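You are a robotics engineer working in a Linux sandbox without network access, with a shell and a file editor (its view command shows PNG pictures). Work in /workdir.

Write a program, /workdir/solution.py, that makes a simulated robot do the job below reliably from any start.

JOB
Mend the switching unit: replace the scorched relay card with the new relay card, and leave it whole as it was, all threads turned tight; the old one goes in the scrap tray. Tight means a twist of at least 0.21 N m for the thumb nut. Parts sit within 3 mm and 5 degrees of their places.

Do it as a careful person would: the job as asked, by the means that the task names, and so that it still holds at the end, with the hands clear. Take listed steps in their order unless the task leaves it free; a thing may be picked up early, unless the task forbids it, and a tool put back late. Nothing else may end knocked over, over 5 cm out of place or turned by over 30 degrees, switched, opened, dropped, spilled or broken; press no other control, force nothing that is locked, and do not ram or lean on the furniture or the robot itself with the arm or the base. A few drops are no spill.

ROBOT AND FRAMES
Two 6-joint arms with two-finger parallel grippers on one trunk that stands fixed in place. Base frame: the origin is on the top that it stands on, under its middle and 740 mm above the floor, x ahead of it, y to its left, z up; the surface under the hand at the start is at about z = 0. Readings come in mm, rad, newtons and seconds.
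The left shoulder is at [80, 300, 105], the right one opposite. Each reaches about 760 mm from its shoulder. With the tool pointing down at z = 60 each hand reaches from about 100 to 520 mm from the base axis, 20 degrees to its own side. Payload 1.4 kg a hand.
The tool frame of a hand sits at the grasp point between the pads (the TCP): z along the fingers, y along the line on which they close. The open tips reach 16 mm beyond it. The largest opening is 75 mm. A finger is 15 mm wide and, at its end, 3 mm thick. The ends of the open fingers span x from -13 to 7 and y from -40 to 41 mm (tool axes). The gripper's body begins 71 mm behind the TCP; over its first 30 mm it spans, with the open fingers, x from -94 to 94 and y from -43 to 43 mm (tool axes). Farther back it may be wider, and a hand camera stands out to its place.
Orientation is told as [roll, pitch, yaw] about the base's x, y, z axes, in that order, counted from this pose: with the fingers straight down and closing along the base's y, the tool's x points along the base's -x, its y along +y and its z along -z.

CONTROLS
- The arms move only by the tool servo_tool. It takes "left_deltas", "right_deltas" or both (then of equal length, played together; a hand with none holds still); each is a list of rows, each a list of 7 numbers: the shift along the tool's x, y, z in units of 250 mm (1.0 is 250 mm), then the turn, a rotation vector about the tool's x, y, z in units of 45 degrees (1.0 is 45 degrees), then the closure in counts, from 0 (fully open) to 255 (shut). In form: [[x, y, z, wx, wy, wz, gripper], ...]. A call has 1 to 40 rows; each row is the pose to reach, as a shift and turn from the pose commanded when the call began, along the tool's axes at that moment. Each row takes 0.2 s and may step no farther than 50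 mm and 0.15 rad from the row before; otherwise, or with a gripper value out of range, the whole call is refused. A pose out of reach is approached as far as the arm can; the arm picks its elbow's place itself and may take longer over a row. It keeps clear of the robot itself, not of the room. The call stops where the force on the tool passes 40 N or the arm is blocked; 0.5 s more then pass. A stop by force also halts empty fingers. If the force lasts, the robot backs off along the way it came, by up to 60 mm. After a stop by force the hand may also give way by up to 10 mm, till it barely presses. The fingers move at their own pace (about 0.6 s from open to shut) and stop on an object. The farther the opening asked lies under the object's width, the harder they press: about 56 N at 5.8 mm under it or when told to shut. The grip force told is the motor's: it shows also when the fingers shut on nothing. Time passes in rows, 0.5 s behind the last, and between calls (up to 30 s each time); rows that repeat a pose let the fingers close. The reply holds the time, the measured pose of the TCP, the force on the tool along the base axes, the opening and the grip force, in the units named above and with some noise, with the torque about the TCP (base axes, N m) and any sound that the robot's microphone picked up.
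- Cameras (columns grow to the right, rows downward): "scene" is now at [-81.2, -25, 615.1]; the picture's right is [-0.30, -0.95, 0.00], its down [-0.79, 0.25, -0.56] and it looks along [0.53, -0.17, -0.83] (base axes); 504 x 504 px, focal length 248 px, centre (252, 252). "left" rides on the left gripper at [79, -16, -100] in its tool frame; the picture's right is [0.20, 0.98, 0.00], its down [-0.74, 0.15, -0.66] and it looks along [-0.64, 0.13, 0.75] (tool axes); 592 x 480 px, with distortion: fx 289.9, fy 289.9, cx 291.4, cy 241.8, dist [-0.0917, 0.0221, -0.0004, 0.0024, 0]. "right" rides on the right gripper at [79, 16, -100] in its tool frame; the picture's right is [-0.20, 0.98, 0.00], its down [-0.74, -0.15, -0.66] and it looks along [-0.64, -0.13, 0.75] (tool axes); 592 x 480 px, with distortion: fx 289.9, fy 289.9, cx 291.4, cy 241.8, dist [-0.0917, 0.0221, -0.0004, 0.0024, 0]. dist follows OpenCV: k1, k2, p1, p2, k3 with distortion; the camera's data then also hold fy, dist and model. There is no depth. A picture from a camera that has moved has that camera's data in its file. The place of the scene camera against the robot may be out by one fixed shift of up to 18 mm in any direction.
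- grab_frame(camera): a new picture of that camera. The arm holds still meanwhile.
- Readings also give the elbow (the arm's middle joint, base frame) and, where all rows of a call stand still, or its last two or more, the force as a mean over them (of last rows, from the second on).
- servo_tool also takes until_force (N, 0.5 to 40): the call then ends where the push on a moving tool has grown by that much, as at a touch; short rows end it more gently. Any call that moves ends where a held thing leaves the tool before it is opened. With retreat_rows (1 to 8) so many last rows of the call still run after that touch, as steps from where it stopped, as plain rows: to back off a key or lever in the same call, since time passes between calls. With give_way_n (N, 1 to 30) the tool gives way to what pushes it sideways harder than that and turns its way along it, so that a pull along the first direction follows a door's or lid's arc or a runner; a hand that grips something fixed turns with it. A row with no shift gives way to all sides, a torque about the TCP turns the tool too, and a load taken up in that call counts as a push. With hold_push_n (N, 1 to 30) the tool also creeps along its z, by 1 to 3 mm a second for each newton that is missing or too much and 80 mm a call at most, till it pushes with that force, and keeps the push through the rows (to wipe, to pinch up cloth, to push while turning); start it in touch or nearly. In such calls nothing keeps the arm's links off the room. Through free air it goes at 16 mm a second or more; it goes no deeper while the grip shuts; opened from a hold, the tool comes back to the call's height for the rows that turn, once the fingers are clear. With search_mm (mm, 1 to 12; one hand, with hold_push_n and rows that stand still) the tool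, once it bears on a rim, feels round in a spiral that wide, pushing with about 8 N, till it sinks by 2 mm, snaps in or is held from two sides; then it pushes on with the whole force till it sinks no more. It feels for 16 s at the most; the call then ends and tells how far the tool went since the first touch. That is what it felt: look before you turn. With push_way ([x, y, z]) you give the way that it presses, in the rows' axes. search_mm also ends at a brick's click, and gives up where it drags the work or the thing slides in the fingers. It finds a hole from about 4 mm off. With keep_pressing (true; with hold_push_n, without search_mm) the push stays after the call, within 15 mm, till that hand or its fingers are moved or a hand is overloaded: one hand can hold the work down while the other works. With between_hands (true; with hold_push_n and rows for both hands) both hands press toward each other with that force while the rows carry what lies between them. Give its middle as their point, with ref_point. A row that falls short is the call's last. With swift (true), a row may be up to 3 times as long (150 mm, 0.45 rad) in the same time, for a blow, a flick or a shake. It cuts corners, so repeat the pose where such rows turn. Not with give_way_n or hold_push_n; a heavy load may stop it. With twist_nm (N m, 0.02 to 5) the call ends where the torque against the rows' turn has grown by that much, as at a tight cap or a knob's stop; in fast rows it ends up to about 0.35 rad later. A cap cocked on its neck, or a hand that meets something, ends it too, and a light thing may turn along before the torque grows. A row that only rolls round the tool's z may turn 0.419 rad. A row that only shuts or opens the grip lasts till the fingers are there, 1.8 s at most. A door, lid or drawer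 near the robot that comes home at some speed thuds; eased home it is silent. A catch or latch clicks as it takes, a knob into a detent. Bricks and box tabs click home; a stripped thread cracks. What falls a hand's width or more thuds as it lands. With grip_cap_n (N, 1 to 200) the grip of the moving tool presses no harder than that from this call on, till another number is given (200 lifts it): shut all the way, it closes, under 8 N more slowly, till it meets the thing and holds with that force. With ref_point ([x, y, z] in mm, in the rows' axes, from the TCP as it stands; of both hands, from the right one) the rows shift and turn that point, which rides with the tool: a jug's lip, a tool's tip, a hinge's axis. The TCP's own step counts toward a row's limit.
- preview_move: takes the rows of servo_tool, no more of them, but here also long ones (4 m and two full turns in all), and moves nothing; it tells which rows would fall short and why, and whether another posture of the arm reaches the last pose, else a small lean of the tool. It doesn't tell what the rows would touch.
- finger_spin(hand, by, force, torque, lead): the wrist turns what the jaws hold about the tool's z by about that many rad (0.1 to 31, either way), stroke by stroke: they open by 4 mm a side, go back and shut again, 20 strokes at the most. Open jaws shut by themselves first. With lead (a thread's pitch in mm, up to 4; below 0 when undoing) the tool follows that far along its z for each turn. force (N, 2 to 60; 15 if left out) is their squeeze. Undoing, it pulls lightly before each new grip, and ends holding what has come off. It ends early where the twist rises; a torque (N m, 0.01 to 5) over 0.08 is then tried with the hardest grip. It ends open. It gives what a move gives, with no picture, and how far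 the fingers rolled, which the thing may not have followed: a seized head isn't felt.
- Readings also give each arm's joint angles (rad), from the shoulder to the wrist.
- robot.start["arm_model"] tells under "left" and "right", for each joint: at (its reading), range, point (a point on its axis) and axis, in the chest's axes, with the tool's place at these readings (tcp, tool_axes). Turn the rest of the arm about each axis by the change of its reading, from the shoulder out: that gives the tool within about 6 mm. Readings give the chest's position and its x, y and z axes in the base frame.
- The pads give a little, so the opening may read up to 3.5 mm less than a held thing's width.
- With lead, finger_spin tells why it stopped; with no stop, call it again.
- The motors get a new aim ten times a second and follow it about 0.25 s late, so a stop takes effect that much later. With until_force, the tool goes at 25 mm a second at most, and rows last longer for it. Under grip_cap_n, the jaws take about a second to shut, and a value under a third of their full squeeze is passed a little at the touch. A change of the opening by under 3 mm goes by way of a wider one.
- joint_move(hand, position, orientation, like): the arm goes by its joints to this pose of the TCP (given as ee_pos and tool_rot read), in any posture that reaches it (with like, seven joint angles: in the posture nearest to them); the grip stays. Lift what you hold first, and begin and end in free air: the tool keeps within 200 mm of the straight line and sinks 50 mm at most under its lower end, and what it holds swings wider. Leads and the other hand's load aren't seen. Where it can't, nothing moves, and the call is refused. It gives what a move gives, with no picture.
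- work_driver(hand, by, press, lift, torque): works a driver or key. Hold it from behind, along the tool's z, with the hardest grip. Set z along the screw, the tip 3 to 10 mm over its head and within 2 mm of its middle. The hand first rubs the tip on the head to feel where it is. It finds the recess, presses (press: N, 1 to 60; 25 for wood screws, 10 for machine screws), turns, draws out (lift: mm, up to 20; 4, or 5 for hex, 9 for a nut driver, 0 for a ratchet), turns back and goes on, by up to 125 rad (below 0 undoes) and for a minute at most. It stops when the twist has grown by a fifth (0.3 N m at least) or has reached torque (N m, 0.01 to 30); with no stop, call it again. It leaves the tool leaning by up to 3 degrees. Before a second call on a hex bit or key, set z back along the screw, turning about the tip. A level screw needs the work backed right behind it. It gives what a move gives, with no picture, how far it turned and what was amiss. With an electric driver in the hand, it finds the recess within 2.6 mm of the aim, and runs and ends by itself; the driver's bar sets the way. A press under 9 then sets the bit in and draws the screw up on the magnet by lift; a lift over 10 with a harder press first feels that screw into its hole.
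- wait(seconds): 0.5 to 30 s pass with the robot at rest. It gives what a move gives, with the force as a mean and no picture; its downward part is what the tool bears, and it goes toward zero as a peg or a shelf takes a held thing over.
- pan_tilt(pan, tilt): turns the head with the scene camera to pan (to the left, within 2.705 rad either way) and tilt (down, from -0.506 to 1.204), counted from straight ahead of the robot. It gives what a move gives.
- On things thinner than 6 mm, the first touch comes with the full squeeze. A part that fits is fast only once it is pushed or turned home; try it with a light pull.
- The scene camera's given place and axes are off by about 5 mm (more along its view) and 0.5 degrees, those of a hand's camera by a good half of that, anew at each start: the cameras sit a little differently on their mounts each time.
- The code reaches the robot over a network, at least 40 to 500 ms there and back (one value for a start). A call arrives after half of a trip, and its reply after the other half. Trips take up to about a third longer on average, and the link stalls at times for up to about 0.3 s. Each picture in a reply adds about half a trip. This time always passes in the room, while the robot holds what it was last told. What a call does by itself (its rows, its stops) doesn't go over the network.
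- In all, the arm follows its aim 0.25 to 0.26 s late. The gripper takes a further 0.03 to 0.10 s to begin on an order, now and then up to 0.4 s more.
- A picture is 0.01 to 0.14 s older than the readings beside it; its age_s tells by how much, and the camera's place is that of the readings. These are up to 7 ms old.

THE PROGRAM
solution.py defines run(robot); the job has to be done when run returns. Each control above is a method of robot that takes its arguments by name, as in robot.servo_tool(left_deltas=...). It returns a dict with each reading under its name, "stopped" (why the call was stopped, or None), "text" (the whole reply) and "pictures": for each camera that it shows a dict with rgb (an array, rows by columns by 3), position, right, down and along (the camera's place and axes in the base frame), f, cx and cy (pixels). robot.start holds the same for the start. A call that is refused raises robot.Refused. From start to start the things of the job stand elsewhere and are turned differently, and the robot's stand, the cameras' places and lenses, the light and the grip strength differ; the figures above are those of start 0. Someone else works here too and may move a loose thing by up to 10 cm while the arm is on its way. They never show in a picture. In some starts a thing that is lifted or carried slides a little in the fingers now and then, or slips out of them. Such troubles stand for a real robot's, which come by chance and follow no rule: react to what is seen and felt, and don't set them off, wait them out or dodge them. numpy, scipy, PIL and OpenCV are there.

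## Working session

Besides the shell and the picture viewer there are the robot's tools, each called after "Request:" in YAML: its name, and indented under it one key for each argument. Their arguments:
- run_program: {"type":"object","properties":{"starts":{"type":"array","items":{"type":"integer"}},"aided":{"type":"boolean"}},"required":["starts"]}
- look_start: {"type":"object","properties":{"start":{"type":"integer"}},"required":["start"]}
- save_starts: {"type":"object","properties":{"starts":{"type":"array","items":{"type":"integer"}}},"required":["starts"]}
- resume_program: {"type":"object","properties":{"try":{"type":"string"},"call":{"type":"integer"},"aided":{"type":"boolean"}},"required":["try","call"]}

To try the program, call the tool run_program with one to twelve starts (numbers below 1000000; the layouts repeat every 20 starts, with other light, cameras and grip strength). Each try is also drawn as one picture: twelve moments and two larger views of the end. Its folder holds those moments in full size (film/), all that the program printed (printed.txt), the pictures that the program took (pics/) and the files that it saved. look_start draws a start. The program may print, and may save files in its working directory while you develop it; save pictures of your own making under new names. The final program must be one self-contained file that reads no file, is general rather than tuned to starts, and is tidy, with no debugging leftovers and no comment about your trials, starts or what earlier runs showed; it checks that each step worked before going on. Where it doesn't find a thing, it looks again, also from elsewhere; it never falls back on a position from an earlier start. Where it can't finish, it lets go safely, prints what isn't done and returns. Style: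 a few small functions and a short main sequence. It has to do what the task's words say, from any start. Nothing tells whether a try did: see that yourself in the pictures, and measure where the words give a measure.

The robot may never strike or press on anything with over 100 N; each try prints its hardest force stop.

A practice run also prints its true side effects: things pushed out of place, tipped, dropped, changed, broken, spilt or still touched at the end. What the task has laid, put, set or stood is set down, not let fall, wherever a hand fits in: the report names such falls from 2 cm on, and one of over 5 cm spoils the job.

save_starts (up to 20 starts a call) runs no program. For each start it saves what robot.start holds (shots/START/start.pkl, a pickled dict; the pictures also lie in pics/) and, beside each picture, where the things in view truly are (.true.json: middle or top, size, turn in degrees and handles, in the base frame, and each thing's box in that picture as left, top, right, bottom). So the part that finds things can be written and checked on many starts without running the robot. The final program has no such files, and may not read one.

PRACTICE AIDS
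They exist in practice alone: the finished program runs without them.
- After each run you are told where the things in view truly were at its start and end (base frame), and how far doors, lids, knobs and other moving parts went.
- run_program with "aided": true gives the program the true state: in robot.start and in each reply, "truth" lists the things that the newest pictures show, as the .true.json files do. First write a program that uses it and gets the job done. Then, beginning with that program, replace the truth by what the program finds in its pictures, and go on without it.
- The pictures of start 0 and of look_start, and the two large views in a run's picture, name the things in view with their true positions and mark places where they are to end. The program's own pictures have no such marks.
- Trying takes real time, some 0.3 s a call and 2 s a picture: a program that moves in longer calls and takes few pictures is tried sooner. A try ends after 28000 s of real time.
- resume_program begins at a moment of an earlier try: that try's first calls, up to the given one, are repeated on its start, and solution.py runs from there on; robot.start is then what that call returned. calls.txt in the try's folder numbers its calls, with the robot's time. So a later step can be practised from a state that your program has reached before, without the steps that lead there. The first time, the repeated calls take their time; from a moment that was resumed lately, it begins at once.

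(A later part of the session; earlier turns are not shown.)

Request:
run_program:
  starts: [216,225,226,227,228,229,230,231,232,234,235,237]
  aided: true

```text
start 216: the program ran to its end; ended at 1146 s after 637 calls; force stops 0; side effects: none; picture: runs/046_start216/film.png
truly, at the start (base frame, mm): relay card middle [363.0, 220.0, 20.0], turned 97.0 degrees; clear guard middle [338.0, 8.0, 68.0], turned -90.0 degrees; link plug middle [338.0, 60.0, 50.0], turned -90.0 degrees; thumb nut middle [338.0, 106.0, 79.0], turned -90.0 degrees; link plug middle [338.0, -44.0, 50.0], turned -90.0 degrees; thumb nut middle [338.0, -90.0, 79.0], turned -90.0 degrees; scorched relay card middle [338.0, 8.0, 41.0], turned -90.0 degrees; scrap tray top [276.0, -307.0, 4.0], turned -94.0 degrees; scrap tray middle [276.0, -307.0, 15.0], turned -94.0 degrees; leaflet middle [591.0, -100.0, 133.0], turned -81.0 degrees
truly, at the end (base frame, mm): relay card middle [338.0, 8.0, 41.0], turned -90.0 degrees; clear guard middle [339.0, 7.0, 67.0], turned -90.0 degrees; link plug middle [338.0, 60.0, 50.0], turned -90.0 degrees; thumb nut middle [338.0, 106.0, 79.0], turned 27.0 degrees; link plug middle [338.0, -44.0, 50.0], turned -90.0 degrees; thumb nut middle [338.0, -90.0, 79.0], turned 7.0 degrees; scorched relay card middle [276.0, -315.0, 15.0], turned -96.0 degrees; scrap tray top [276.0, -312.0, 4.0], turned -96.0 degrees; scrap tray middle [276.0, -312.0, 15.0], turned -96.0 degrees; leaflet middle [591.0, -100.0, 133.0], turned -81.0 degrees
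Mishap: the scorched relay card slipped out of the fingers.
Mishap: the new relay card slipped out of the fingers.
The switching unit is mended.
calls 637 pics 130 real 1468 cpu 220 last step 16

start 225: the program ran to its end; ended at 1126 s after 608 calls; force stops 0; side effects: none; picture: runs/046_start225/film.png
truly, at the start (base frame, mm): relay card middle [145.0, 167.0, 13.0], turned 139.0 degrees; clear guard middle [238.0, -92.0, 68.0], turned -90.0 degrees; link plug middle [238.0, -40.0, 50.0], turned -90.0 degrees; thumb nut middle [238.0, 6.0, 79.0], turned -90.0 degrees; link plug middle [238.0, -144.0, 50.0], turned -90.0 degrees; thumb nut middle [238.0, -190.0, 79.0], turned -90.0 degrees; scorched relay card middle [238.0, -92.0, 41.0], turned -90.0 degrees; scrap tray top [269.0, -361.0, 4.0], turned -115.0 degrees; scrap tray middle [269.0, -361.0, 15.0], turned -115.0 degrees; leaflet middle [467.0, 32.0, 133.0], turned -82.0 degrees
truly, at the end (base frame, mm): relay card middle [238.0, -91.0, 41.0], turned -90.0 degrees; clear guard middle [239.0, -91.0, 67.0], turned -90.0 degrees; link plug middle [238.0, -40.0, 50.0], turned -90.0 degrees; thumb nut middle [238.0, 6.0, 79.0], turned 12.0 degrees; link plug middle [238.0, -144.0, 50.0], turned -90.0 degrees; thumb nut middle [238.0, -190.0, 79.0], turned -19.0 degrees; scorched relay card middle [270.0, -360.0, 15.0], turned -115.0 degrees; scrap tray top [269.0, -361.0, 4.0], turned -115.0 degrees; scrap tray middle [269.0, -361.0, 15.0], turned -115.0 degrees; leaflet middle [467.0, 32.0, 133.0], turned -82.0 degrees
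Mishap: the scorched relay card slipped out of the fingers.
Mishap: the new relay card slipped out of the fingers.
The switching unit is mended.
calls 608 pics 126 real 1496 cpu 231 last step 16

start 226: the program ran to its end; ended at 1192 s after 605 calls; force stops 0; side effects: none; picture: runs/046_start226/film.png
truly, at the start (base frame, mm): relay card middle [266.0, 337.0, 13.0], turned 109.0 degrees; clear guard middle [338.0, 58.0, 68.0], turned -90.0 degrees; link plug middle [338.0, 110.0, 50.0], turned -90.0 degrees; thumb nut middle [338.0, 156.0, 79.0], turned -90.0 degrees; link plug middle [338.0, 6.0, 50.0], turned -90.0 degrees; thumb nut middle [338.0, -40.0, 79.0], turned -90.0 degrees; scorched relay card middle [338.0, 58.0, 41.0], turned -90.0 degrees; scrap tray top [357.0, -264.0, 4.0], turned -96.0 degrees; scrap tray middle [357.0, -264.0, 15.0], turned -96.0 degrees; leaflet middle [602.0, 38.0, 133.0], turned -90.0 degrees
truly, at the end (base frame, mm): relay card middle [337.0, 58.0, 41.0], turned -90.0 degrees; clear guard middle [339.0, 58.0, 67.0], turned -90.0 degrees; link plug middle [338.0, 110.0, 50.0], turned -90.0 degrees; thumb nut middle [338.0, 156.0, 79.0], turned 8.0 degrees; link plug middle [338.0, 6.0, 50.0], turned -90.0 degrees; thumb nut middle [338.0, -40.0, 79.0], turned 30.0 degrees; scorched relay card middle [359.0, -266.0, 15.0], turned -96.0 degrees; scrap tray top [357.0, -264.0, 4.0], turned -96.0 degrees; scrap tray middle [357.0, -264.0, 15.0], turned -96.0 degrees
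Mishap: the guard slipped out of the fingers.
Mishap: the scorched relay card slipped out of the fingers.
Mishap: the new relay card slipped out of the fingers.
The switching unit is mended.
calls 605 pics 123 real 1320 cpu 134 last step 16

start 227: the program ran to its end; ended at 1145 s after 608 calls; force stops 0; side effects: none; picture: runs/046_start227/film.png
truly, at the start (base frame, mm): relay card middle [299.0, 432.0, 17.0], turned -144.0 degrees; clear guard middle [338.0, 108.0, 68.0], turned -90.0 degrees; link plug middle [338.0, 160.0, 50.0], turned -90.0 degrees; thumb nut middle [338.0, 206.0, 79.0], turned -90.0 degrees; link plug middle [338.0, 56.0, 50.0], turned -90.0 degrees; thumb nut middle [338.0, 10.0, 79.0], turned -90.0 degrees; scorched relay card middle [338.0, 108.0, 41.0], turned -90.0 degrees; scrap tray top [332.0, -217.0, 4.0], turned -97.0 degrees; scrap tray middle [332.0, -217.0, 15.0], turned -97.0 degrees; leaflet middle [545.0, 100.0, 133.0], turned -85.0 degrees
truly, at the end (base frame, mm): relay card middle [339.0, 108.0, 41.0], turned -90.0 degrees; clear guard middle [338.0, 108.0, 67.0], turned -90.0 degrees; link plug middle [338.0, 160.0, 50.0], turned -90.0 degrees; thumb nut middle [338.0, 206.0, 79.0], turned 42.0 degrees; link plug middle [338.0, 56.0, 50.0], turned -90.0 degrees; thumb nut middle [338.0, 10.0, 79.0], turned 44.0 degrees; scorched relay card middle [329.0, -219.0, 15.0], turned -97.0 degrees; scrap tray top [332.0, -217.0, 4.0], turned -97.0 degrees; scrap tray middle [332.0, -217.0, 15.0], turned -97.0 degrees; leaflet middle [545.0, 100.0, 133.0], turned -85.0 degrees
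Mishap: the scorched relay card slipped out of the fingers.
Mishap: the new relay card slipped out of the fingers.
The switching unit is mended.
calls 608 pics 114 real 1237 cpu 117 last step 16

start 228: the program ran to its end; ended at 1249 s after 644 calls; force stops 0; side effects: none; picture: runs/046_start228/film.png
truly, at the start (base frame, mm): relay card middle [264.0, 292.0, 13.0], turned -165.0 degrees; clear guard middle [338.0, 108.0, 68.0], turned -90.0 degrees; link plug middle [338.0, 160.0, 50.0], turned -90.0 degrees; thumb nut middle [338.0, 206.0, 79.0], turned -90.0 degrees; link plug middle [338.0, 56.0, 50.0], turned -90.0 degrees; thumb nut middle [338.0, 10.0, 79.0], turned -90.0 degrees; scorched relay card middle [338.0, 108.0, 41.0], turned -90.0 degrees; scrap tray top [265.0, -210.0, 4.0], turned -86.0 degrees; scrap tray middle [265.0, -210.0, 15.0], turned -86.0 degrees; leaflet middle [572.0, 53.0, 133.0], turned -94.0 degrees
truly, at the end (base frame, mm): relay card middle [338.0, 108.0, 41.0], turned -90.0 degrees; clear guard middle [339.0, 109.0, 67.0], turned -90.0 degrees; link plug middle [338.0, 160.0, 50.0], turned -90.0 degrees; thumb nut middle [338.0, 206.0, 79.0], turned 27.0 degrees; link plug middle [338.0, 56.0, 50.0], turned -90.0 degrees; thumb nut middle [338.0, 10.0, 79.0], turned -7.0 degrees; scorched relay card middle [265.0, -212.0, 15.0], turned -86.0 degrees; scrap tray top [265.0, -211.0, 4.0], turned -86.0 degrees; scrap tray middle [265.0, -211.0, 15.0], turned -86.0 degrees; leaflet middle [572.0, 53.0, 133.0], turned -94.0 degrees
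Mishap: the scorched relay card slipped out of the fingers.
Mishap: the left hand was held up on its way.
Mishap: the new relay card slipped out of the fingers.
The switching unit is mended.
calls 644 pics 134 real 1478 cpu 194 last step 16

start 229: the program ran to its end; ended at 1069 s after 585 calls; force stops 0; side effects: none; picture: runs/046_start229/film.png
truly, at the start (base frame, mm): relay card middle [242.0, 345.0, 14.0], turned 73.0 degrees; clear guard middle [288.0, 8.0, 68.0], turned -90.0 degrees; link plug middle [288.0, 60.0, 50.0], turned -90.0 degrees; thumb nut middle [288.0, 106.0, 79.0], turned -90.0 degrees; link plug middle [288.0, -44.0, 50.0], turned -90.0 degrees; thumb nut middle [288.0, -90.0, 79.0], turned -90.0 degrees; scorched relay card middle [288.0, 8.0, 41.0], turned -90.0 degrees; scrap tray top [256.0, -299.0, 4.0], turned -110.0 degrees; scrap tray middle [256.0, -299.0, 15.0], turned -110.0 degrees; leaflet middle [503.0, 46.0, 133.0], turned -97.0 degrees
truly, at the end (base frame, mm): relay card middle [288.0, 8.0, 41.0], turned -90.0 degrees; clear guard middle [289.0, 8.0, 67.0], turned -90.0 degrees; link plug middle [288.0, 60.0, 50.0], turned -90.0 degrees; thumb nut middle [288.0, 106.0, 79.0], turned 28.0 degrees; link plug middle [288.0, -44.0, 50.0], turned -91.0 degrees; thumb nut middle [288.0, -90.0, 79.0], turned 43.0 degrees; scorched relay card middle [255.0, -300.0, 15.0], turned -110.0 degrees; scrap tray top [256.0, -299.0, 4.0], turned -110.0 degrees; scrap tray middle [256.0, -299.0, 15.0], turned -110.0 degrees; leaflet middle [503.0, 46.0, 133.0], turned -97.0 degrees
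Mishap: the scorched relay card slipped out of the fingers.
Mishap: the new relay card slipped out of the fingers.
The switching unit is mended.
calls 585 pics 114 real 1166 cpu 111 last step 16

start 230: the program ran to its end; ended at 1169 s after 611 calls; force stops 0; side effects: none; picture: runs/046_start230/film.png
truly, at the start (base frame, mm): relay card middle [414.0, 264.0, 11.0], turned 44.0 degrees; clear guard middle [338.0, 58.0, 68.0], turned -90.0 degrees; link plug middle [338.0, 110.0, 50.0], turned -90.0 degrees; thumb nut middle [338.0, 156.0, 79.0], turned -90.0 degrees; link plug middle [338.0, 6.0, 50.0], turned -90.0 degrees; thumb nut middle [338.0, -40.0, 79.0], turned -90.0 degrees; scorched relay card middle [338.0, 58.0, 41.0], turned -90.0 degrees; scrap tray top [245.0, -184.0, 4.0], turned -92.0 degrees; scrap tray middle [245.0, -184.0, 15.0], turned -92.0 degrees; leaflet middle [606.0, 74.0, 133.0], turned -88.0 degrees
truly, at the end (base frame, mm): relay card middle [338.0, 58.0, 41.0], turned -90.0 degrees; clear guard middle [338.0, 58.0, 67.0], turned -90.0 degrees; link plug middle [338.0, 110.0, 50.0], turned -90.0 degrees; thumb nut middle [338.0, 156.0, 79.0], turned 13.0 degrees; link plug middle [338.0, 6.0, 50.0], turned -90.0 degrees; thumb nut middle [338.0, -40.0, 79.0], turned -46.0 degrees; scorched relay card middle [249.0, -186.0, 15.0], turned -93.0 degrees; scrap tray top [245.0, -184.0, 4.0], turned -92.0 degrees; scrap tray middle [245.0, -184.0, 15.0], turned -92.0 degrees
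Mishap: the scorched relay card slipped out of the fingers.
Mishap: the new relay card slipped out of the fingers.
The switching unit is mended.
calls 611 pics 116 real 1266 cpu 127 last step 16

start 231: the program ran to its end; ended at 2228 s after 594 calls; force stops 0; side effects: none; picture: runs/046_start231/film.png
truly, at the start (base frame, mm): relay card middle [206.0, 112.0, 18.0], turned -163.0 degrees; clear guard middle [238.0, -92.0, 68.0], turned -90.0 degrees; link plug middle [238.0, -40.0, 50.0], turned -90.0 degrees; thumb nut middle [238.0, 6.0, 79.0], turned -90.0 degrees; link plug middle [238.0, -144.0, 50.0], turned -90.0 degrees; thumb nut middle [238.0, -190.0, 79.0], turned -90.0 degrees; scorched relay card middle [238.0, -92.0, 41.0], turned -90.0 degrees; scrap tray top [309.0, -384.0, 4.0], turned -71.0 degrees; scrap tray middle [309.0, -384.0, 15.0], turned -71.0 degrees; leaflet middle [476.0, -29.0, 133.0], turned -75.0 degrees
truly, at the end (base frame, mm): relay card middle [79.0, 136.0, 11.0], turned -94.0 degrees; clear guard middle [123.0, -64.0, 4.0], turned -90.0 degrees; link plug middle [349.0, -89.0, 13.0], turned -90.0 degrees; thumb nut middle [328.0, 211.0, 8.0], turned 94.0 degrees; link plug middle [276.0, -268.0, 13.0], turned -90.0 degrees; thumb nut middle [351.0, -189.0, 8.0], turned 40.0 degrees; scorched relay card middle [311.0, -395.0, 15.0], turned 105.0 degrees; scrap tray top [312.0, -392.0, 4.0], turned -75.0 degrees; scrap tray middle [312.0, -392.0, 15.0], turned -75.0 degrees; leaflet middle [476.0, -29.0, 133.0], turned -75.0 degrees
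Mishap: the scorched relay card slipped out of the fingers.
Mishap: there is no safe way to move the scorched relay card.
Mishap: there is no safe way to move the scorched relay card.
Mishap: the new relay card slipped out of the fingers.
Mishap: there is no safe way to move the new relay card.
Mishap: there is no safe way to move the new relay card.
Mishap: there is no safe way to move the new relay card.
Mishap: the new relay card is nowhere to be seen.
Mishap: there is no safe way to move the new relay card.
Mishap: there is no safe way to move the new relay card.
Mishap: there is no safe way to move the new relay card.
Not done: putting in the new relay card; putting in the left link plug; putting in the right link plug; putting in the guard; screwing on the left thumb nut; screwing on the right thumb nut; finding the unit, the tray and the new card
calls 594 pics 153 real 3543 cpu 2063 last step 10

start 232: the program ran to its end; ended at 1090 s after 630 calls; force stops 0; side effects: none; picture: runs/046_start232/film.png
truly, at the start (base frame, mm): relay card middle [330.0, 309.0, 17.0], turned 151.0 degrees; clear guard middle [338.0, -42.0, 68.0], turned -90.0 degrees; link plug middle [338.0, 10.0, 50.0], turned -90.0 degrees; thumb nut middle [338.0, 56.0, 79.0], turned -90.0 degrees; link plug middle [338.0, -94.0, 50.0], turned -90.0 degrees; thumb nut middle [338.0, -140.0, 79.0], turned -90.0 degrees; scorched relay card middle [338.0, -42.0, 41.0], turned -90.0 degrees; scrap tray top [259.0, -326.0, 4.0], turned -73.0 degrees; scrap tray middle [259.0, -326.0, 15.0], turned -73.0 degrees; leaflet middle [574.0, -87.0, 133.0], turned -87.0 degrees
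truly, at the end (base frame, mm): relay card middle [338.0, -42.0, 41.0], turned -90.0 degrees; clear guard middle [337.0, -42.0, 67.0], turned -90.0 degrees; link plug middle [338.0, 10.0, 50.0], turned -90.0 degrees; thumb nut middle [338.0, 56.0, 79.0], turned 24.0 degrees; link plug middle [338.0, -94.0, 50.0], turned -90.0 degrees; thumb nut middle [338.0, -140.0, 79.0], turned -3.0 degrees; scorched relay card middle [259.0, -328.0, 15.0], turned -73.0 degrees; scrap tray top [259.0, -327.0, 4.0], turned -73.0 degrees; scrap tray middle [259.0, -327.0, 15.0], turned -73.0 degrees
Mishap: the scorched relay card slipped out of the fingers.
Mishap: the new relay card slipped out of the fingers.
The switching unit is mended.
calls 630 pics 130 real 1344 cpu 159 last step 16

start 234: the program ran to its end; ended at 1025 s after 620 calls; force stops 0; side effects: none; picture: runs/046_start234/film.png
truly, at the start (base frame, mm): relay card middle [350.0, 271.0, 17.0], turned -9.0 degrees; clear guard middle [288.0, 58.0, 68.0], turned -90.0 degrees; link plug middle [288.0, 110.0, 50.0], turned -90.0 degrees; thumb nut middle [288.0, 156.0, 79.0], turned -90.0 degrees; link plug middle [288.0, 6.0, 50.0], turned -90.0 degrees; thumb nut middle [288.0, -40.0, 79.0], turned -90.0 degrees; scorched relay card middle [288.0, 58.0, 41.0], turned -90.0 degrees; scrap tray top [220.0, -243.0, 4.0], turned -95.0 degrees; scrap tray middle [220.0, -243.0, 15.0], turned -95.0 degrees; leaflet middle [509.0, -3.0, 133.0], turned -89.0 degrees
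truly, at the end (base frame, mm): relay card middle [288.0, 58.0, 41.0], turned -90.0 degrees; clear guard middle [289.0, 59.0, 67.0], turned -90.0 degrees; link plug middle [288.0, 110.0, 50.0], turned -90.0 degrees; thumb nut middle [288.0, 156.0, 79.0], turned 15.0 degrees; link plug middle [288.0, 6.0, 50.0], turned -90.0 degrees; thumb nut middle [288.0, -40.0, 79.0], turned -19.0 degrees; scorched relay card middle [219.0, -244.0, 15.0], turned -95.0 degrees; scrap tray top [220.0, -243.0, 4.0], turned -95.0 degrees; scrap tray middle [220.0, -243.0, 15.0], turned -95.0 degrees; leaflet middle [510.0, -3.0, 133.0], turned -90.0 degrees
Mishap: the scorched relay card slipped out of the fingers.
Mishap: the new relay card slipped out of the fingers.
The switching unit is mended.
calls 620 pics 129 real 1176 cpu 117 last step 16

start 235: the program ran to its end; ended at 1002 s after 581 calls; force stops 0; side effects: none; picture: runs/046_start235/film.png
truly, at the start (base frame, mm): relay card middle [392.0, 357.0, 18.0], turned -166.0 degrees; clear guard middle [338.0, 58.0, 68.0], turned -90.0 degrees; link plug middle [338.0, 110.0, 50.0], turned -90.0 degrees; thumb nut middle [338.0, 156.0, 79.0], turned -90.0 degrees; link plug middle [338.0, 6.0, 50.0], turned -90.0 degrees; thumb nut middle [338.0, -40.0, 79.0], turned -90.0 degrees; scorched relay card middle [338.0, 58.0, 41.0], turned -90.0 degrees; scrap tray top [211.0, -208.0, 4.0], turned -93.0 degrees; scrap tray middle [211.0, -208.0, 15.0], turned -93.0 degrees; leaflet middle [572.0, 67.0, 133.0], turned -73.0 degrees
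truly, at the end (base frame, mm): relay card middle [338.0, 58.0, 41.0], turned -90.0 degrees; clear guard middle [338.0, 59.0, 67.0], turned -90.0 degrees; link plug middle [338.0, 110.0, 50.0], turned -90.0 degrees; thumb nut middle [338.0, 156.0, 79.0], turned 9.0 degrees; link plug middle [338.0, 6.0, 50.0], turned -90.0 degrees; thumb nut middle [338.0, -40.0, 79.0], turned 34.0 degrees; scorched relay card middle [211.0, -206.0, 15.0], turned -94.0 degrees; scrap tray top [211.0, -208.0, 4.0], turned -93.0 degrees; scrap tray middle [211.0, -208.0, 15.0], turned -93.0 degrees
Mishap: the scorched relay card slipped out of the fingers.
Mishap: the new relay card slipped out of the fingers.
The switching unit is mended.
calls 581 pics 116 real 1141 cpu 112 last step 16

start 237: the program ran to its end; ended at 1064 s after 600 calls; force stops 0; side effects: none; picture: runs/046_start237/film.png
truly, at the start (base frame, mm): relay card middle [420.0, 272.0, 11.0], turned 95.0 degrees; clear guard middle [338.0, -42.0, 68.0], turned -90.0 degrees; link plug middle [338.0, 10.0, 50.0], turned -90.0 degrees; thumb nut middle [338.0, 56.0, 79.0], turned -90.0 degrees; link plug middle [338.0, -94.0, 50.0], turned -90.0 degrees; thumb nut middle [338.0, -140.0, 79.0], turned -90.0 degrees; scorched relay card middle [338.0, -42.0, 41.0], turned -90.0 degrees; scrap tray top [292.0, -310.0, 4.0], turned -85.0 degrees; scrap tray middle [292.0, -310.0, 15.0], turned -85.0 degrees; leaflet middle [596.0, -39.0, 133.0], turned -94.0 degrees
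truly, at the end (base frame, mm): relay card middle [338.0, -42.0, 41.0], turned -90.0 degrees; clear guard middle [338.0, -43.0, 67.0], turned -90.0 degrees; link plug middle [338.0, 10.0, 50.0], turned -90.0 degrees; thumb nut middle [338.0, 56.0, 79.0], turned 24.0 degrees; link plug middle [338.0, -94.0, 50.0], turned -90.0 degrees; thumb nut middle [338.0, -140.0, 79.0], turned 12.0 degrees; scorched relay card middle [290.0, -308.0, 15.0], turned -86.0 degrees; scrap tray top [292.0, -310.0, 4.0], turned -85.0 degrees; scrap tray middle [292.0, -310.0, 15.0], turned -85.0 degrees
Mishap: the scorched relay card slipped out of the fingers.
Mishap: the new relay card slipped out of the fingers.
The switching unit is mended.
calls 600 pics 120 real 1180 cpu 116 last step 16
```

```bash
cd /workdir/dev && cat mkfinal.sh && sh mkfinal.sh && cd /workdir && wc solution.py && cmp solution.py dev/final_v4.py; python3 -m pyflakes solution.py; grep -n -i -E "truth|anydrop|debug|open\(|imwrite|pickle|start [0-9]|TODO" solution.py | head
```

```text
cd /workdir/dev
cat p1_geom.py p2_models.py p3_vision.py p3b_chart.py p4_arm.py p5_hand.py p6_job.py | grep -v "self.debug = " | python3 -c "import sys; sys.stdout.write(sys.stdin.read().rstrip()+'\n')" > ../solution.py
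python3 - <<'P'
import ast,re,collections
s=open('/workdir/solution.py').read(); t=ast.parse(s)
words=collections.Counter(re.findall(r'[A-Za-z_]\w*',re.sub(r'""".*?"""|#[^\n]*','',s,flags=re.S)))
names=set()
for n in ast.walk(t):
    if isinstance(n,(ast.FunctionDef,ast.ClassDef)): names.add(n.name)
    if isinstance(n,ast.Name) and isinstance(n.ctx,ast.Store): names.add(n.id)
    if isinstance(n,ast.Attribute) and isinstance(n.ctx,ast.Store): names.add(n.attr)
print('once:',[n for n in names if words[n]<2])
for f in ast.walk(t):
    if isinstance(f,ast.FunctionDef):
        st={n.id for n in ast.walk(f) if isinstance(n,ast.Name) and isinstance(n.ctx,ast.Store)}|{a.arg for a in f.args.args}
        ld={n.id for n in ast.walk(f) if isinstance(n,ast.Name) and isinstance(n.ctx,ast.Load)}
        if st-ld-{'_'}: print(f.name,'unused',st-ld-{'_'})
L=s.splitlines(); print(len(L),'lines; longest',max(map(len,L)),'; over 120:',sum(len(l)>120 for l in L),'; longest fn',sorted(((f.end_lineno-f.lineno+1,f.name) for f in ast.walk(t) if isinstance(f,ast.FunctionDef)))[-4:])
P
once: ['run']
1516 lines; longest 120 ; over 120: 0 ; longest fn [(19, 'screw_on'), (20, '__init__'), (20, 'solve'), (21, '__init__')]
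 1516  9541 73969 solution.py
python3.13: No module named pyflakes
```

Request:
run_program:
  starts: [240,241,242,243,244,245,246,247,248,249,250,251]

```text
start 240: the program crashed; ended at 0 s after 0 calls; force stops 0; side effects: none; picture: runs/047_start240/film.png
truly, at the start (base frame, mm): relay card middle [286.0, 124.0, 18.0], turned 172.0 degrees; clear guard middle [238.0, -92.0, 68.0], turned -90.0 degrees; link plug middle [238.0, -40.0, 50.0], turned -90.0 degrees; thumb nut middle [238.0, 6.0, 79.0], turned -90.0 degrees; link plug middle [238.0, -144.0, 50.0], turned -90.0 degrees; thumb nut middle [238.0, -190.0, 79.0], turned -90.0 degrees; scorched relay card middle [238.0, -92.0, 41.0], turned -90.0 degrees; scrap tray top [285.0, -374.0, 4.0], turned -117.0 degrees; scrap tray middle [285.0, -374.0, 15.0], turned -117.0 degrees; leaflet middle [494.0, -28.0, 133.0], turned -83.0 degrees
truly, at the end (base frame, mm): relay card middle [286.0, 124.0, 18.0], turned 172.0 degrees; clear guard middle [238.0, -92.0, 68.0], turned -90.0 degrees; link plug middle [238.0, -40.0, 50.0], turned -90.0 degrees; thumb nut middle [238.0, 6.0, 79.0], turned -90.0 degrees; link plug middle [238.0, -144.0, 50.0], turned -90.0 degrees; thumb nut middle [238.0, -190.0, 79.0], turned -90.0 degrees; scorched relay card middle [238.0, -92.0, 41.0], turned -90.0 degrees; scrap tray top [285.0, -374.0, 4.0], turned -117.0 degrees; scrap tray middle [285.0, -374.0, 15.0], turned -117.0 degrees; leaflet middle [494.0, -28.0, 133.0], turned -83.0 degrees
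Traceback (most recent call last):
  File "solution.py", line 1509, in run
    job = Job(robot)
  File "solution.py", line 764, in __init__
    self.sides, self.black_at_first, self.viewpoints = self.chart.sides(), None, []
                                                       ~~~~~~~~~~~~~~~~^^
  File "solution.py", line 467, in sides
    return across.min(), across.max()
           ~~~~~~~~~~^^
ValueError: zero-size array to reduction operation minimum which has no identity

start 241: the program ran to its end; ended at 869 s after 552 calls; force stops 0; side effects: none; picture: runs/047_start241/film.png
truly, at the start (base frame, mm): relay card middle [403.0, 280.0, 17.0], turned -56.0 degrees; clear guard middle [338.0, 8.0, 68.0], turned -90.0 degrees; link plug middle [338.0, 60.0, 50.0], turned -90.0 degrees; thumb nut middle [338.0, 106.0, 79.0], turned -90.0 degrees; link plug middle [338.0, -44.0, 50.0], turned -90.0 degrees; thumb nut middle [338.0, -90.0, 79.0], turned -90.0 degrees; scorched relay card middle [338.0, 8.0, 41.0], turned -90.0 degrees; scrap tray top [200.0, -209.0, 4.0], turned -98.0 degrees; scrap tray middle [200.0, -209.0, 15.0], turned -98.0 degrees; leaflet middle [577.0, -123.0, 133.0], turned -97.0 degrees
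truly, at the end (base frame, mm): relay card middle [338.0, 8.0, 41.0], turned -90.0 degrees; clear guard middle [338.0, 7.0, 67.0], turned -90.0 degrees; link plug middle [338.0, 60.0, 50.0], turned -90.0 degrees; thumb nut middle [338.0, 106.0, 79.0], turned 27.0 degrees; link plug middle [338.0, -44.0, 50.0], turned -90.0 degrees; thumb nut middle [338.0, -90.0, 79.0], turned -80.0 degrees; scorched relay card middle [201.0, -209.0, 15.0], turned -98.0 degrees; scrap tray top [200.0, -209.0, 4.0], turned -98.0 degrees; scrap tray middle [200.0, -209.0, 15.0], turned -98.0 degrees; leaflet middle [577.0, -123.0, 133.0], turned -97.0 degrees
The switching unit is mended.

start 242: the program ran to its end; ended at 1125 s after 560 calls; force stops 0; side effects: none; picture: runs/047_start242/film.png
truly, at the start (base frame, mm): relay card middle [426.0, 234.0, 11.0], turned 112.0 degrees; clear guard middle [338.0, 58.0, 68.0], turned -90.0 degrees; link plug middle [338.0, 110.0, 50.0], turned -90.0 degrees; thumb nut middle [338.0, 156.0, 79.0], turned -90.0 degrees; link plug middle [338.0, 6.0, 50.0], turned -90.0 degrees; thumb nut middle [338.0, -40.0, 79.0], turned -90.0 degrees; scorched relay card middle [338.0, 58.0, 41.0], turned -90.0 degrees; scrap tray top [223.0, -201.0, 4.0], turned -72.0 degrees; scrap tray middle [223.0, -201.0, 15.0], turned -72.0 degrees; leaflet middle [618.0, 71.0, 133.0], turned -89.0 degrees
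truly, at the end (base frame, mm): relay card middle [338.0, 58.0, 41.0], turned -90.0 degrees; clear guard middle [339.0, 58.0, 67.0], turned -90.0 degrees; link plug middle [338.0, 110.0, 50.0], turned -90.0 degrees; thumb nut middle [338.0, 156.0, 79.0], turned 10.0 degrees; link plug middle [338.0, 6.0, 50.0], turned -90.0 degrees; thumb nut middle [338.0, -40.0, 79.0], turned -82.0 degrees; scorched relay card middle [223.0, -203.0, 15.0], turned -72.0 degrees; scrap tray top [223.0, -201.0, 4.0], turned -72.0 degrees; scrap tray middle [223.0, -201.0, 15.0], turned -72.0 degrees
The switching unit is mended.

start 243: the program ran to its end; ended at 917 s after 534 calls; force stops 0; side effects: none; picture: runs/047_start243/film.png
truly, at the start (base frame, mm): relay card middle [271.0, 212.0, 13.0], turned 8.0 degrees; clear guard middle [338.0, 58.0, 68.0], turned -90.0 degrees; link plug middle [338.0, 110.0, 50.0], turned -90.0 degrees; thumb nut middle [338.0, 156.0, 79.0], turned -90.0 degrees; link plug middle [338.0, 6.0, 50.0], turned -90.0 degrees; thumb nut middle [338.0, -40.0, 79.0], turned -90.0 degrees; scorched relay card middle [338.0, 58.0, 41.0], turned -90.0 degrees; scrap tray top [247.0, -194.0, 4.0], turned -95.0 degrees; scrap tray middle [247.0, -194.0, 15.0], turned -95.0 degrees; leaflet middle [568.0, 3.0, 133.0], turned -75.0 degrees
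truly, at the end (base frame, mm): relay card middle [338.0, 58.0, 41.0], turned -90.0 degrees; clear guard middle [339.0, 58.0, 67.0], turned -90.0 degrees; link plug middle [338.0, 110.0, 50.0], turned -90.0 degrees; thumb nut middle [338.0, 156.0, 79.0], turned 162.0 degrees; link plug middle [338.0, 6.0, 50.0], turned -90.0 degrees; thumb nut middle [338.0, -40.0, 79.0], turned 39.0 degrees; scorched relay card middle [247.0, -195.0, 15.0], turned -96.0 degrees; scrap tray top [247.0, -194.0, 4.0], turned -95.0 degrees; scrap tray middle [247.0, -194.0, 15.0], turned -95.0 degrees; leaflet middle [568.0, 3.0, 133.0], turned -75.0 degrees
The switching unit is mended.

start 244: the program ran to its end; ended at 1151 s after 558 calls; force stops 0; side effects: none; picture: runs/047_start244/film.png
truly, at the start (base frame, mm): relay card middle [296.0, 238.0, 13.0], turned 103.0 degrees; clear guard middle [238.0, -92.0, 68.0], turned -90.0 degrees; link plug middle [238.0, -40.0, 50.0], turned -90.0 degrees; thumb nut middle [238.0, 6.0, 79.0], turned -90.0 degrees; link plug middle [238.0, -144.0, 50.0], turned -90.0 degrees; thumb nut middle [238.0, -190.0, 79.0], turned -90.0 degrees; scorched relay card middle [238.0, -92.0, 41.0], turned -90.0 degrees; scrap tray top [191.0, -411.0, 4.0], turned -92.0 degrees; scrap tray middle [191.0, -411.0, 15.0], turned -92.0 degrees; leaflet middle [448.0, -72.0, 133.0], turned -100.0 degrees
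truly, at the end (base frame, mm): relay card middle [238.0, -92.0, 41.0], turned -90.0 degrees; clear guard middle [239.0, -92.0, 67.0], turned -90.0 degrees; link plug middle [238.0, -40.0, 50.0], turned -90.0 degrees; thumb nut middle [238.0, 6.0, 79.0], turned 12.0 degrees; link plug middle [238.0, -144.0, 50.0], turned -90.0 degrees; thumb nut middle [238.0, -190.0, 79.0], turned -168.0 degrees; scorched relay card middle [192.0, -412.0, 15.0], turned -92.0 degrees; scrap tray top [191.0, -411.0, 4.0], turned -92.0 degrees; scrap tray middle [191.0, -411.0, 15.0], turned -92.0 degrees; leaflet middle [448.0, -72.0, 133.0], turned -100.0 degrees
The switching unit is mended.

start 245: the program ran to its end; ended at 1194 s after 590 calls; force stops 0; side effects: none; picture: runs/047_start245/film.png
truly, at the start (base frame, mm): relay card middle [145.0, 167.0, 13.0], turned 139.0 degrees; clear guard middle [238.0, -92.0, 68.0], turned -90.0 degrees; link plug middle [238.0, -40.0, 50.0], turned -90.0 degrees; thumb nut middle [238.0, 6.0, 79.0], turned -90.0 degrees; link plug middle [238.0, -144.0, 50.0], turned -90.0 degrees; thumb nut middle [238.0, -190.0, 79.0], turned -90.0 degrees; scorched relay card middle [238.0, -92.0, 41.0], turned -90.0 degrees; scrap tray top [269.0, -361.0, 4.0], turned -115.0 degrees; scrap tray middle [269.0, -361.0, 15.0], turned -115.0 degrees; leaflet middle [467.0, 32.0, 133.0], turned -82.0 degrees
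truly, at the end (base frame, mm): relay card middle [238.0, -91.0, 41.0], turned -90.0 degrees; clear guard middle [238.0, -92.0, 67.0], turned -90.0 degrees; link plug middle [238.0, -40.0, 50.0], turned -90.0 degrees; thumb nut middle [238.0, 6.0, 79.0], turned 45.0 degrees; link plug middle [238.0, -144.0, 50.0], turned -90.0 degrees; thumb nut middle [238.0, -190.0, 79.0], turned 11.0 degrees; scorched relay card middle [267.0, -361.0, 15.0], turned -115.0 degrees; scrap tray top [269.0, -361.0, 4.0], turned -115.0 degrees; scrap tray middle [269.0, -361.0, 15.0], turned -115.0 degrees; leaflet middle [467.0, 32.0, 133.0], turned -82.0 degrees
The switching unit is mended.

start 246: the program ran to its end; ended at 876 s after 542 calls; force stops 0; side effects: none; picture: runs/047_start246/film.png
truly, at the start (base frame, mm): relay card middle [266.0, 337.0, 13.0], turned 109.0 degrees; clear guard middle [338.0, 58.0, 68.0], turned -90.0 degrees; link plug middle [338.0, 110.0, 50.0], turned -90.0 degrees; thumb nut middle [338.0, 156.0, 79.0], turned -90.0 degrees; link plug middle [338.0, 6.0, 50.0], turned -90.0 degrees; thumb nut middle [338.0, -40.0, 79.0], turned -90.0 degrees; scorched relay card middle [338.0, 58.0, 41.0], turned -90.0 degrees; scrap tray top [357.0, -264.0, 4.0], turned -96.0 degrees; scrap tray middle [357.0, -264.0, 15.0], turned -96.0 degrees; leaflet middle [602.0, 38.0, 133.0], turned -90.0 degrees
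truly, at the end (base frame, mm): relay card middle [338.0, 58.0, 41.0], turned -90.0 degrees; clear guard middle [338.0, 59.0, 67.0], turned -90.0 degrees; link plug middle [338.0, 110.0, 50.0], turned -90.0 degrees; thumb nut middle [338.0, 156.0, 79.0], turned 10.0 degrees; link plug middle [338.0, 6.0, 50.0], turned -90.0 degrees; thumb nut middle [338.0, -40.0, 79.0], turned 39.0 degrees; scorched relay card middle [358.0, -266.0, 15.0], turned -96.0 degrees; scrap tray top [357.0, -264.0, 4.0], turned -96.0 degrees; scrap tray middle [357.0, -264.0, 15.0], turned -96.0 degrees
The switching unit is mended.

start 247: the program ran to its end; ended at 959 s after 532 calls; force stops 0; side effects: none; picture: runs/047_start247/film.png
truly, at the start (base frame, mm): relay card middle [299.0, 432.0, 17.0], turned -144.0 degrees; clear guard middle [338.0, 108.0, 68.0], turned -90.0 degrees; link plug middle [338.0, 160.0, 50.0], turned -90.0 degrees; thumb nut middle [338.0, 206.0, 79.0], turned -90.0 degrees; link plug middle [338.0, 56.0, 50.0], turned -90.0 degrees; thumb nut middle [338.0, 10.0, 79.0], turned -90.0 degrees; scorched relay card middle [338.0, 108.0, 41.0], turned -90.0 degrees; scrap tray top [332.0, -217.0, 4.0], turned -97.0 degrees; scrap tray middle [332.0, -217.0, 15.0], turned -97.0 degrees; leaflet middle [545.0, 100.0, 133.0], turned -85.0 degrees
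truly, at the end (base frame, mm): relay card middle [338.0, 108.0, 41.0], turned -90.0 degrees; clear guard middle [338.0, 109.0, 67.0], turned -90.0 degrees; link plug middle [338.0, 160.0, 50.0], turned -90.0 degrees; thumb nut middle [338.0, 206.0, 79.0], turned 26.0 degrees; link plug middle [338.0, 56.0, 50.0], turned -90.0 degrees; thumb nut middle [338.0, 10.0, 79.0], turned 13.0 degrees; scorched relay card middle [331.0, -217.0, 15.0], turned -96.0 degrees; scrap tray top [332.0, -217.0, 4.0], turned -97.0 degrees; scrap tray middle [332.0, -217.0, 15.0], turned -97.0 degrees; leaflet middle [545.0, 100.0, 133.0], turned -85.0 degrees
The switching unit is mended.

start 248: the program ran to its end; ended at 964 s after 556 calls; force stops 0; side effects: none; picture: runs/047_start248/film.png
truly, at the start (base frame, mm): relay card middle [264.0, 292.0, 13.0], turned -165.0 degrees; clear guard middle [338.0, 108.0, 68.0], turned -90.0 degrees; link plug middle [338.0, 160.0, 50.0], turned -90.0 degrees; thumb nut middle [338.0, 206.0, 79.0], turned -90.0 degrees; link plug middle [338.0, 56.0, 50.0], turned -90.0 degrees; thumb nut middle [338.0, 10.0, 79.0], turned -90.0 degrees; scorched relay card middle [338.0, 108.0, 41.0], turned -90.0 degrees; scrap tray top [265.0, -210.0, 4.0], turned -86.0 degrees; scrap tray middle [265.0, -210.0, 15.0], turned -86.0 degrees; leaflet middle [572.0, 53.0, 133.0], turned -94.0 degrees
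truly, at the end (base frame, mm): relay card middle [338.0, 108.0, 41.0], turned -90.0 degrees; clear guard middle [338.0, 108.0, 67.0], turned -90.0 degrees; link plug middle [338.0, 160.0, 50.0], turned -90.0 degrees; thumb nut middle [338.0, 206.0, 79.0], turned 33.0 degrees; link plug middle [338.0, 56.0, 50.0], turned -90.0 degrees; thumb nut middle [338.0, 10.0, 79.0], turned -2.0 degrees; scorched relay card middle [264.0, -214.0, 15.0], turned -86.0 degrees; scrap tray top [265.0, -210.0, 4.0], turned -86.0 degrees; scrap tray middle [265.0, -210.0, 15.0], turned -86.0 degrees; leaflet middle [572.0, 53.0, 133.0], turned -94.0 degrees
The switching unit is mended.

start 249: the program ran to its end; ended at 1006 s after 532 calls; force stops 0; side effects: none; picture: runs/047_start249/film.png
truly, at the start (base frame, mm): relay card middle [242.0, 345.0, 14.0], turned 73.0 degrees; clear guard middle [288.0, 8.0, 68.0], turned -90.0 degrees; link plug middle [288.0, 60.0, 50.0], turned -90.0 degrees; thumb nut middle [288.0, 106.0, 79.0], turned -90.0 degrees; link plug middle [288.0, -44.0, 50.0], turned -90.0 degrees; thumb nut middle [288.0, -90.0, 79.0], turned -90.0 degrees; scorched relay card middle [288.0, 8.0, 41.0], turned -90.0 degrees; scrap tray top [256.0, -299.0, 4.0], turned -110.0 degrees; scrap tray middle [256.0, -299.0, 15.0], turned -110.0 degrees; leaflet middle [503.0, 46.0, 133.0], turned -97.0 degrees
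truly, at the end (base frame, mm): relay card middle [288.0, 8.0, 41.0], turned -90.0 degrees; clear guard middle [288.0, 7.0, 67.0], turned -90.0 degrees; link plug middle [288.0, 60.0, 50.0], turned -90.0 degrees; thumb nut middle [288.0, 106.0, 79.0], turned 26.0 degrees; link plug middle [288.0, -44.0, 50.0], turned -90.0 degrees; thumb nut middle [288.0, -90.0, 79.0], turned 13.0 degrees; scorched relay card middle [257.0, -299.0, 15.0], turned -110.0 degrees; scrap tray top [256.0, -299.0, 4.0], turned -110.0 degrees; scrap tray middle [256.0, -299.0, 15.0], turned -110.0 degrees; leaflet middle [503.0, 46.0, 133.0], turned -97.0 degrees
The switching unit is mended.

start 250: the program ran to its end; ended at 876 s after 543 calls; force stops 0; side effects: none; picture: runs/047_start250/film.png
truly, at the start (base frame, mm): relay card middle [414.0, 264.0, 11.0], turned 44.0 degrees; clear guard middle [338.0, 58.0, 68.0], turned -90.0 degrees; link plug middle [338.0, 110.0, 50.0], turned -90.0 degrees; thumb nut middle [338.0, 156.0, 79.0], turned -90.0 degrees; link plug middle [338.0, 6.0, 50.0], turned -90.0 degrees; thumb nut middle [338.0, -40.0, 79.0], turned -90.0 degrees; scorched relay card middle [338.0, 58.0, 41.0], turned -90.0 degrees; scrap tray top [245.0, -184.0, 4.0], turned -92.0 degrees; scrap tray middle [245.0, -184.0, 15.0], turned -92.0 degrees; leaflet middle [606.0, 74.0, 133.0], turned -88.0 degrees
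truly, at the end (base frame, mm): relay card middle [338.0, 58.0, 41.0], turned -90.0 degrees; clear guard middle [338.0, 58.0, 67.0], turned -90.0 degrees; link plug middle [338.0, 110.0, 50.0], turned -90.0 degrees; thumb nut middle [338.0, 156.0, 79.0], turned 7.0 degrees; link plug middle [338.0, 6.0, 50.0], turned -90.0 degrees; thumb nut middle [338.0, -40.0, 79.0], turned -49.0 degrees; scorched relay card middle [245.0, -186.0, 15.0], turned -93.0 degrees; scrap tray top [245.0, -184.0, 4.0], turned -92.0 degrees; scrap tray middle [245.0, -184.0, 15.0], turned -92.0 degrees
The switching unit is mended.

start 251: the program ran to its end; ended at 1019 s after 565 calls; force stops 0; side effects: none; picture: runs/047_start251/film.png
truly, at the start (base frame, mm): relay card middle [206.0, 112.0, 18.0], turned -163.0 degrees; clear guard middle [238.0, -92.0, 68.0], turned -90.0 degrees; link plug middle [238.0, -40.0, 50.0], turned -90.0 degrees; thumb nut middle [238.0, 6.0, 79.0], turned -90.0 degrees; link plug middle [238.0, -144.0, 50.0], turned -90.0 degrees; thumb nut middle [238.0, -190.0, 79.0], turned -90.0 degrees; scorched relay card middle [238.0, -92.0, 41.0], turned -90.0 degrees; scrap tray top [309.0, -384.0, 4.0], turned -71.0 degrees; scrap tray middle [309.0, -384.0, 15.0], turned -71.0 degrees; leaflet middle [476.0, -29.0, 133.0], turned -75.0 degrees
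truly, at the end (base frame, mm): relay card middle [238.0, -92.0, 41.0], turned -90.0 degrees; clear guard middle [239.0, -93.0, 67.0], turned -90.0 degrees; link plug middle [238.0, -40.0, 50.0], turned -90.0 degrees; thumb nut middle [238.0, 6.0, 79.0], turned -8.0 degrees; link plug middle [238.0, -144.0, 50.0], turned -90.0 degrees; thumb nut middle [238.0, -190.0, 79.0], turned -13.0 degrees; scorched relay card middle [309.0, -384.0, 15.0], turned 108.0 degrees; scrap tray top [309.0, -384.0, 4.0], turned -71.0 degrees; scrap tray middle [309.0, -384.0, 15.0], turned -71.0 degrees; leaflet middle [476.0, -29.0, 133.0], turned -75.0 degrees
The switching unit is mended.
```

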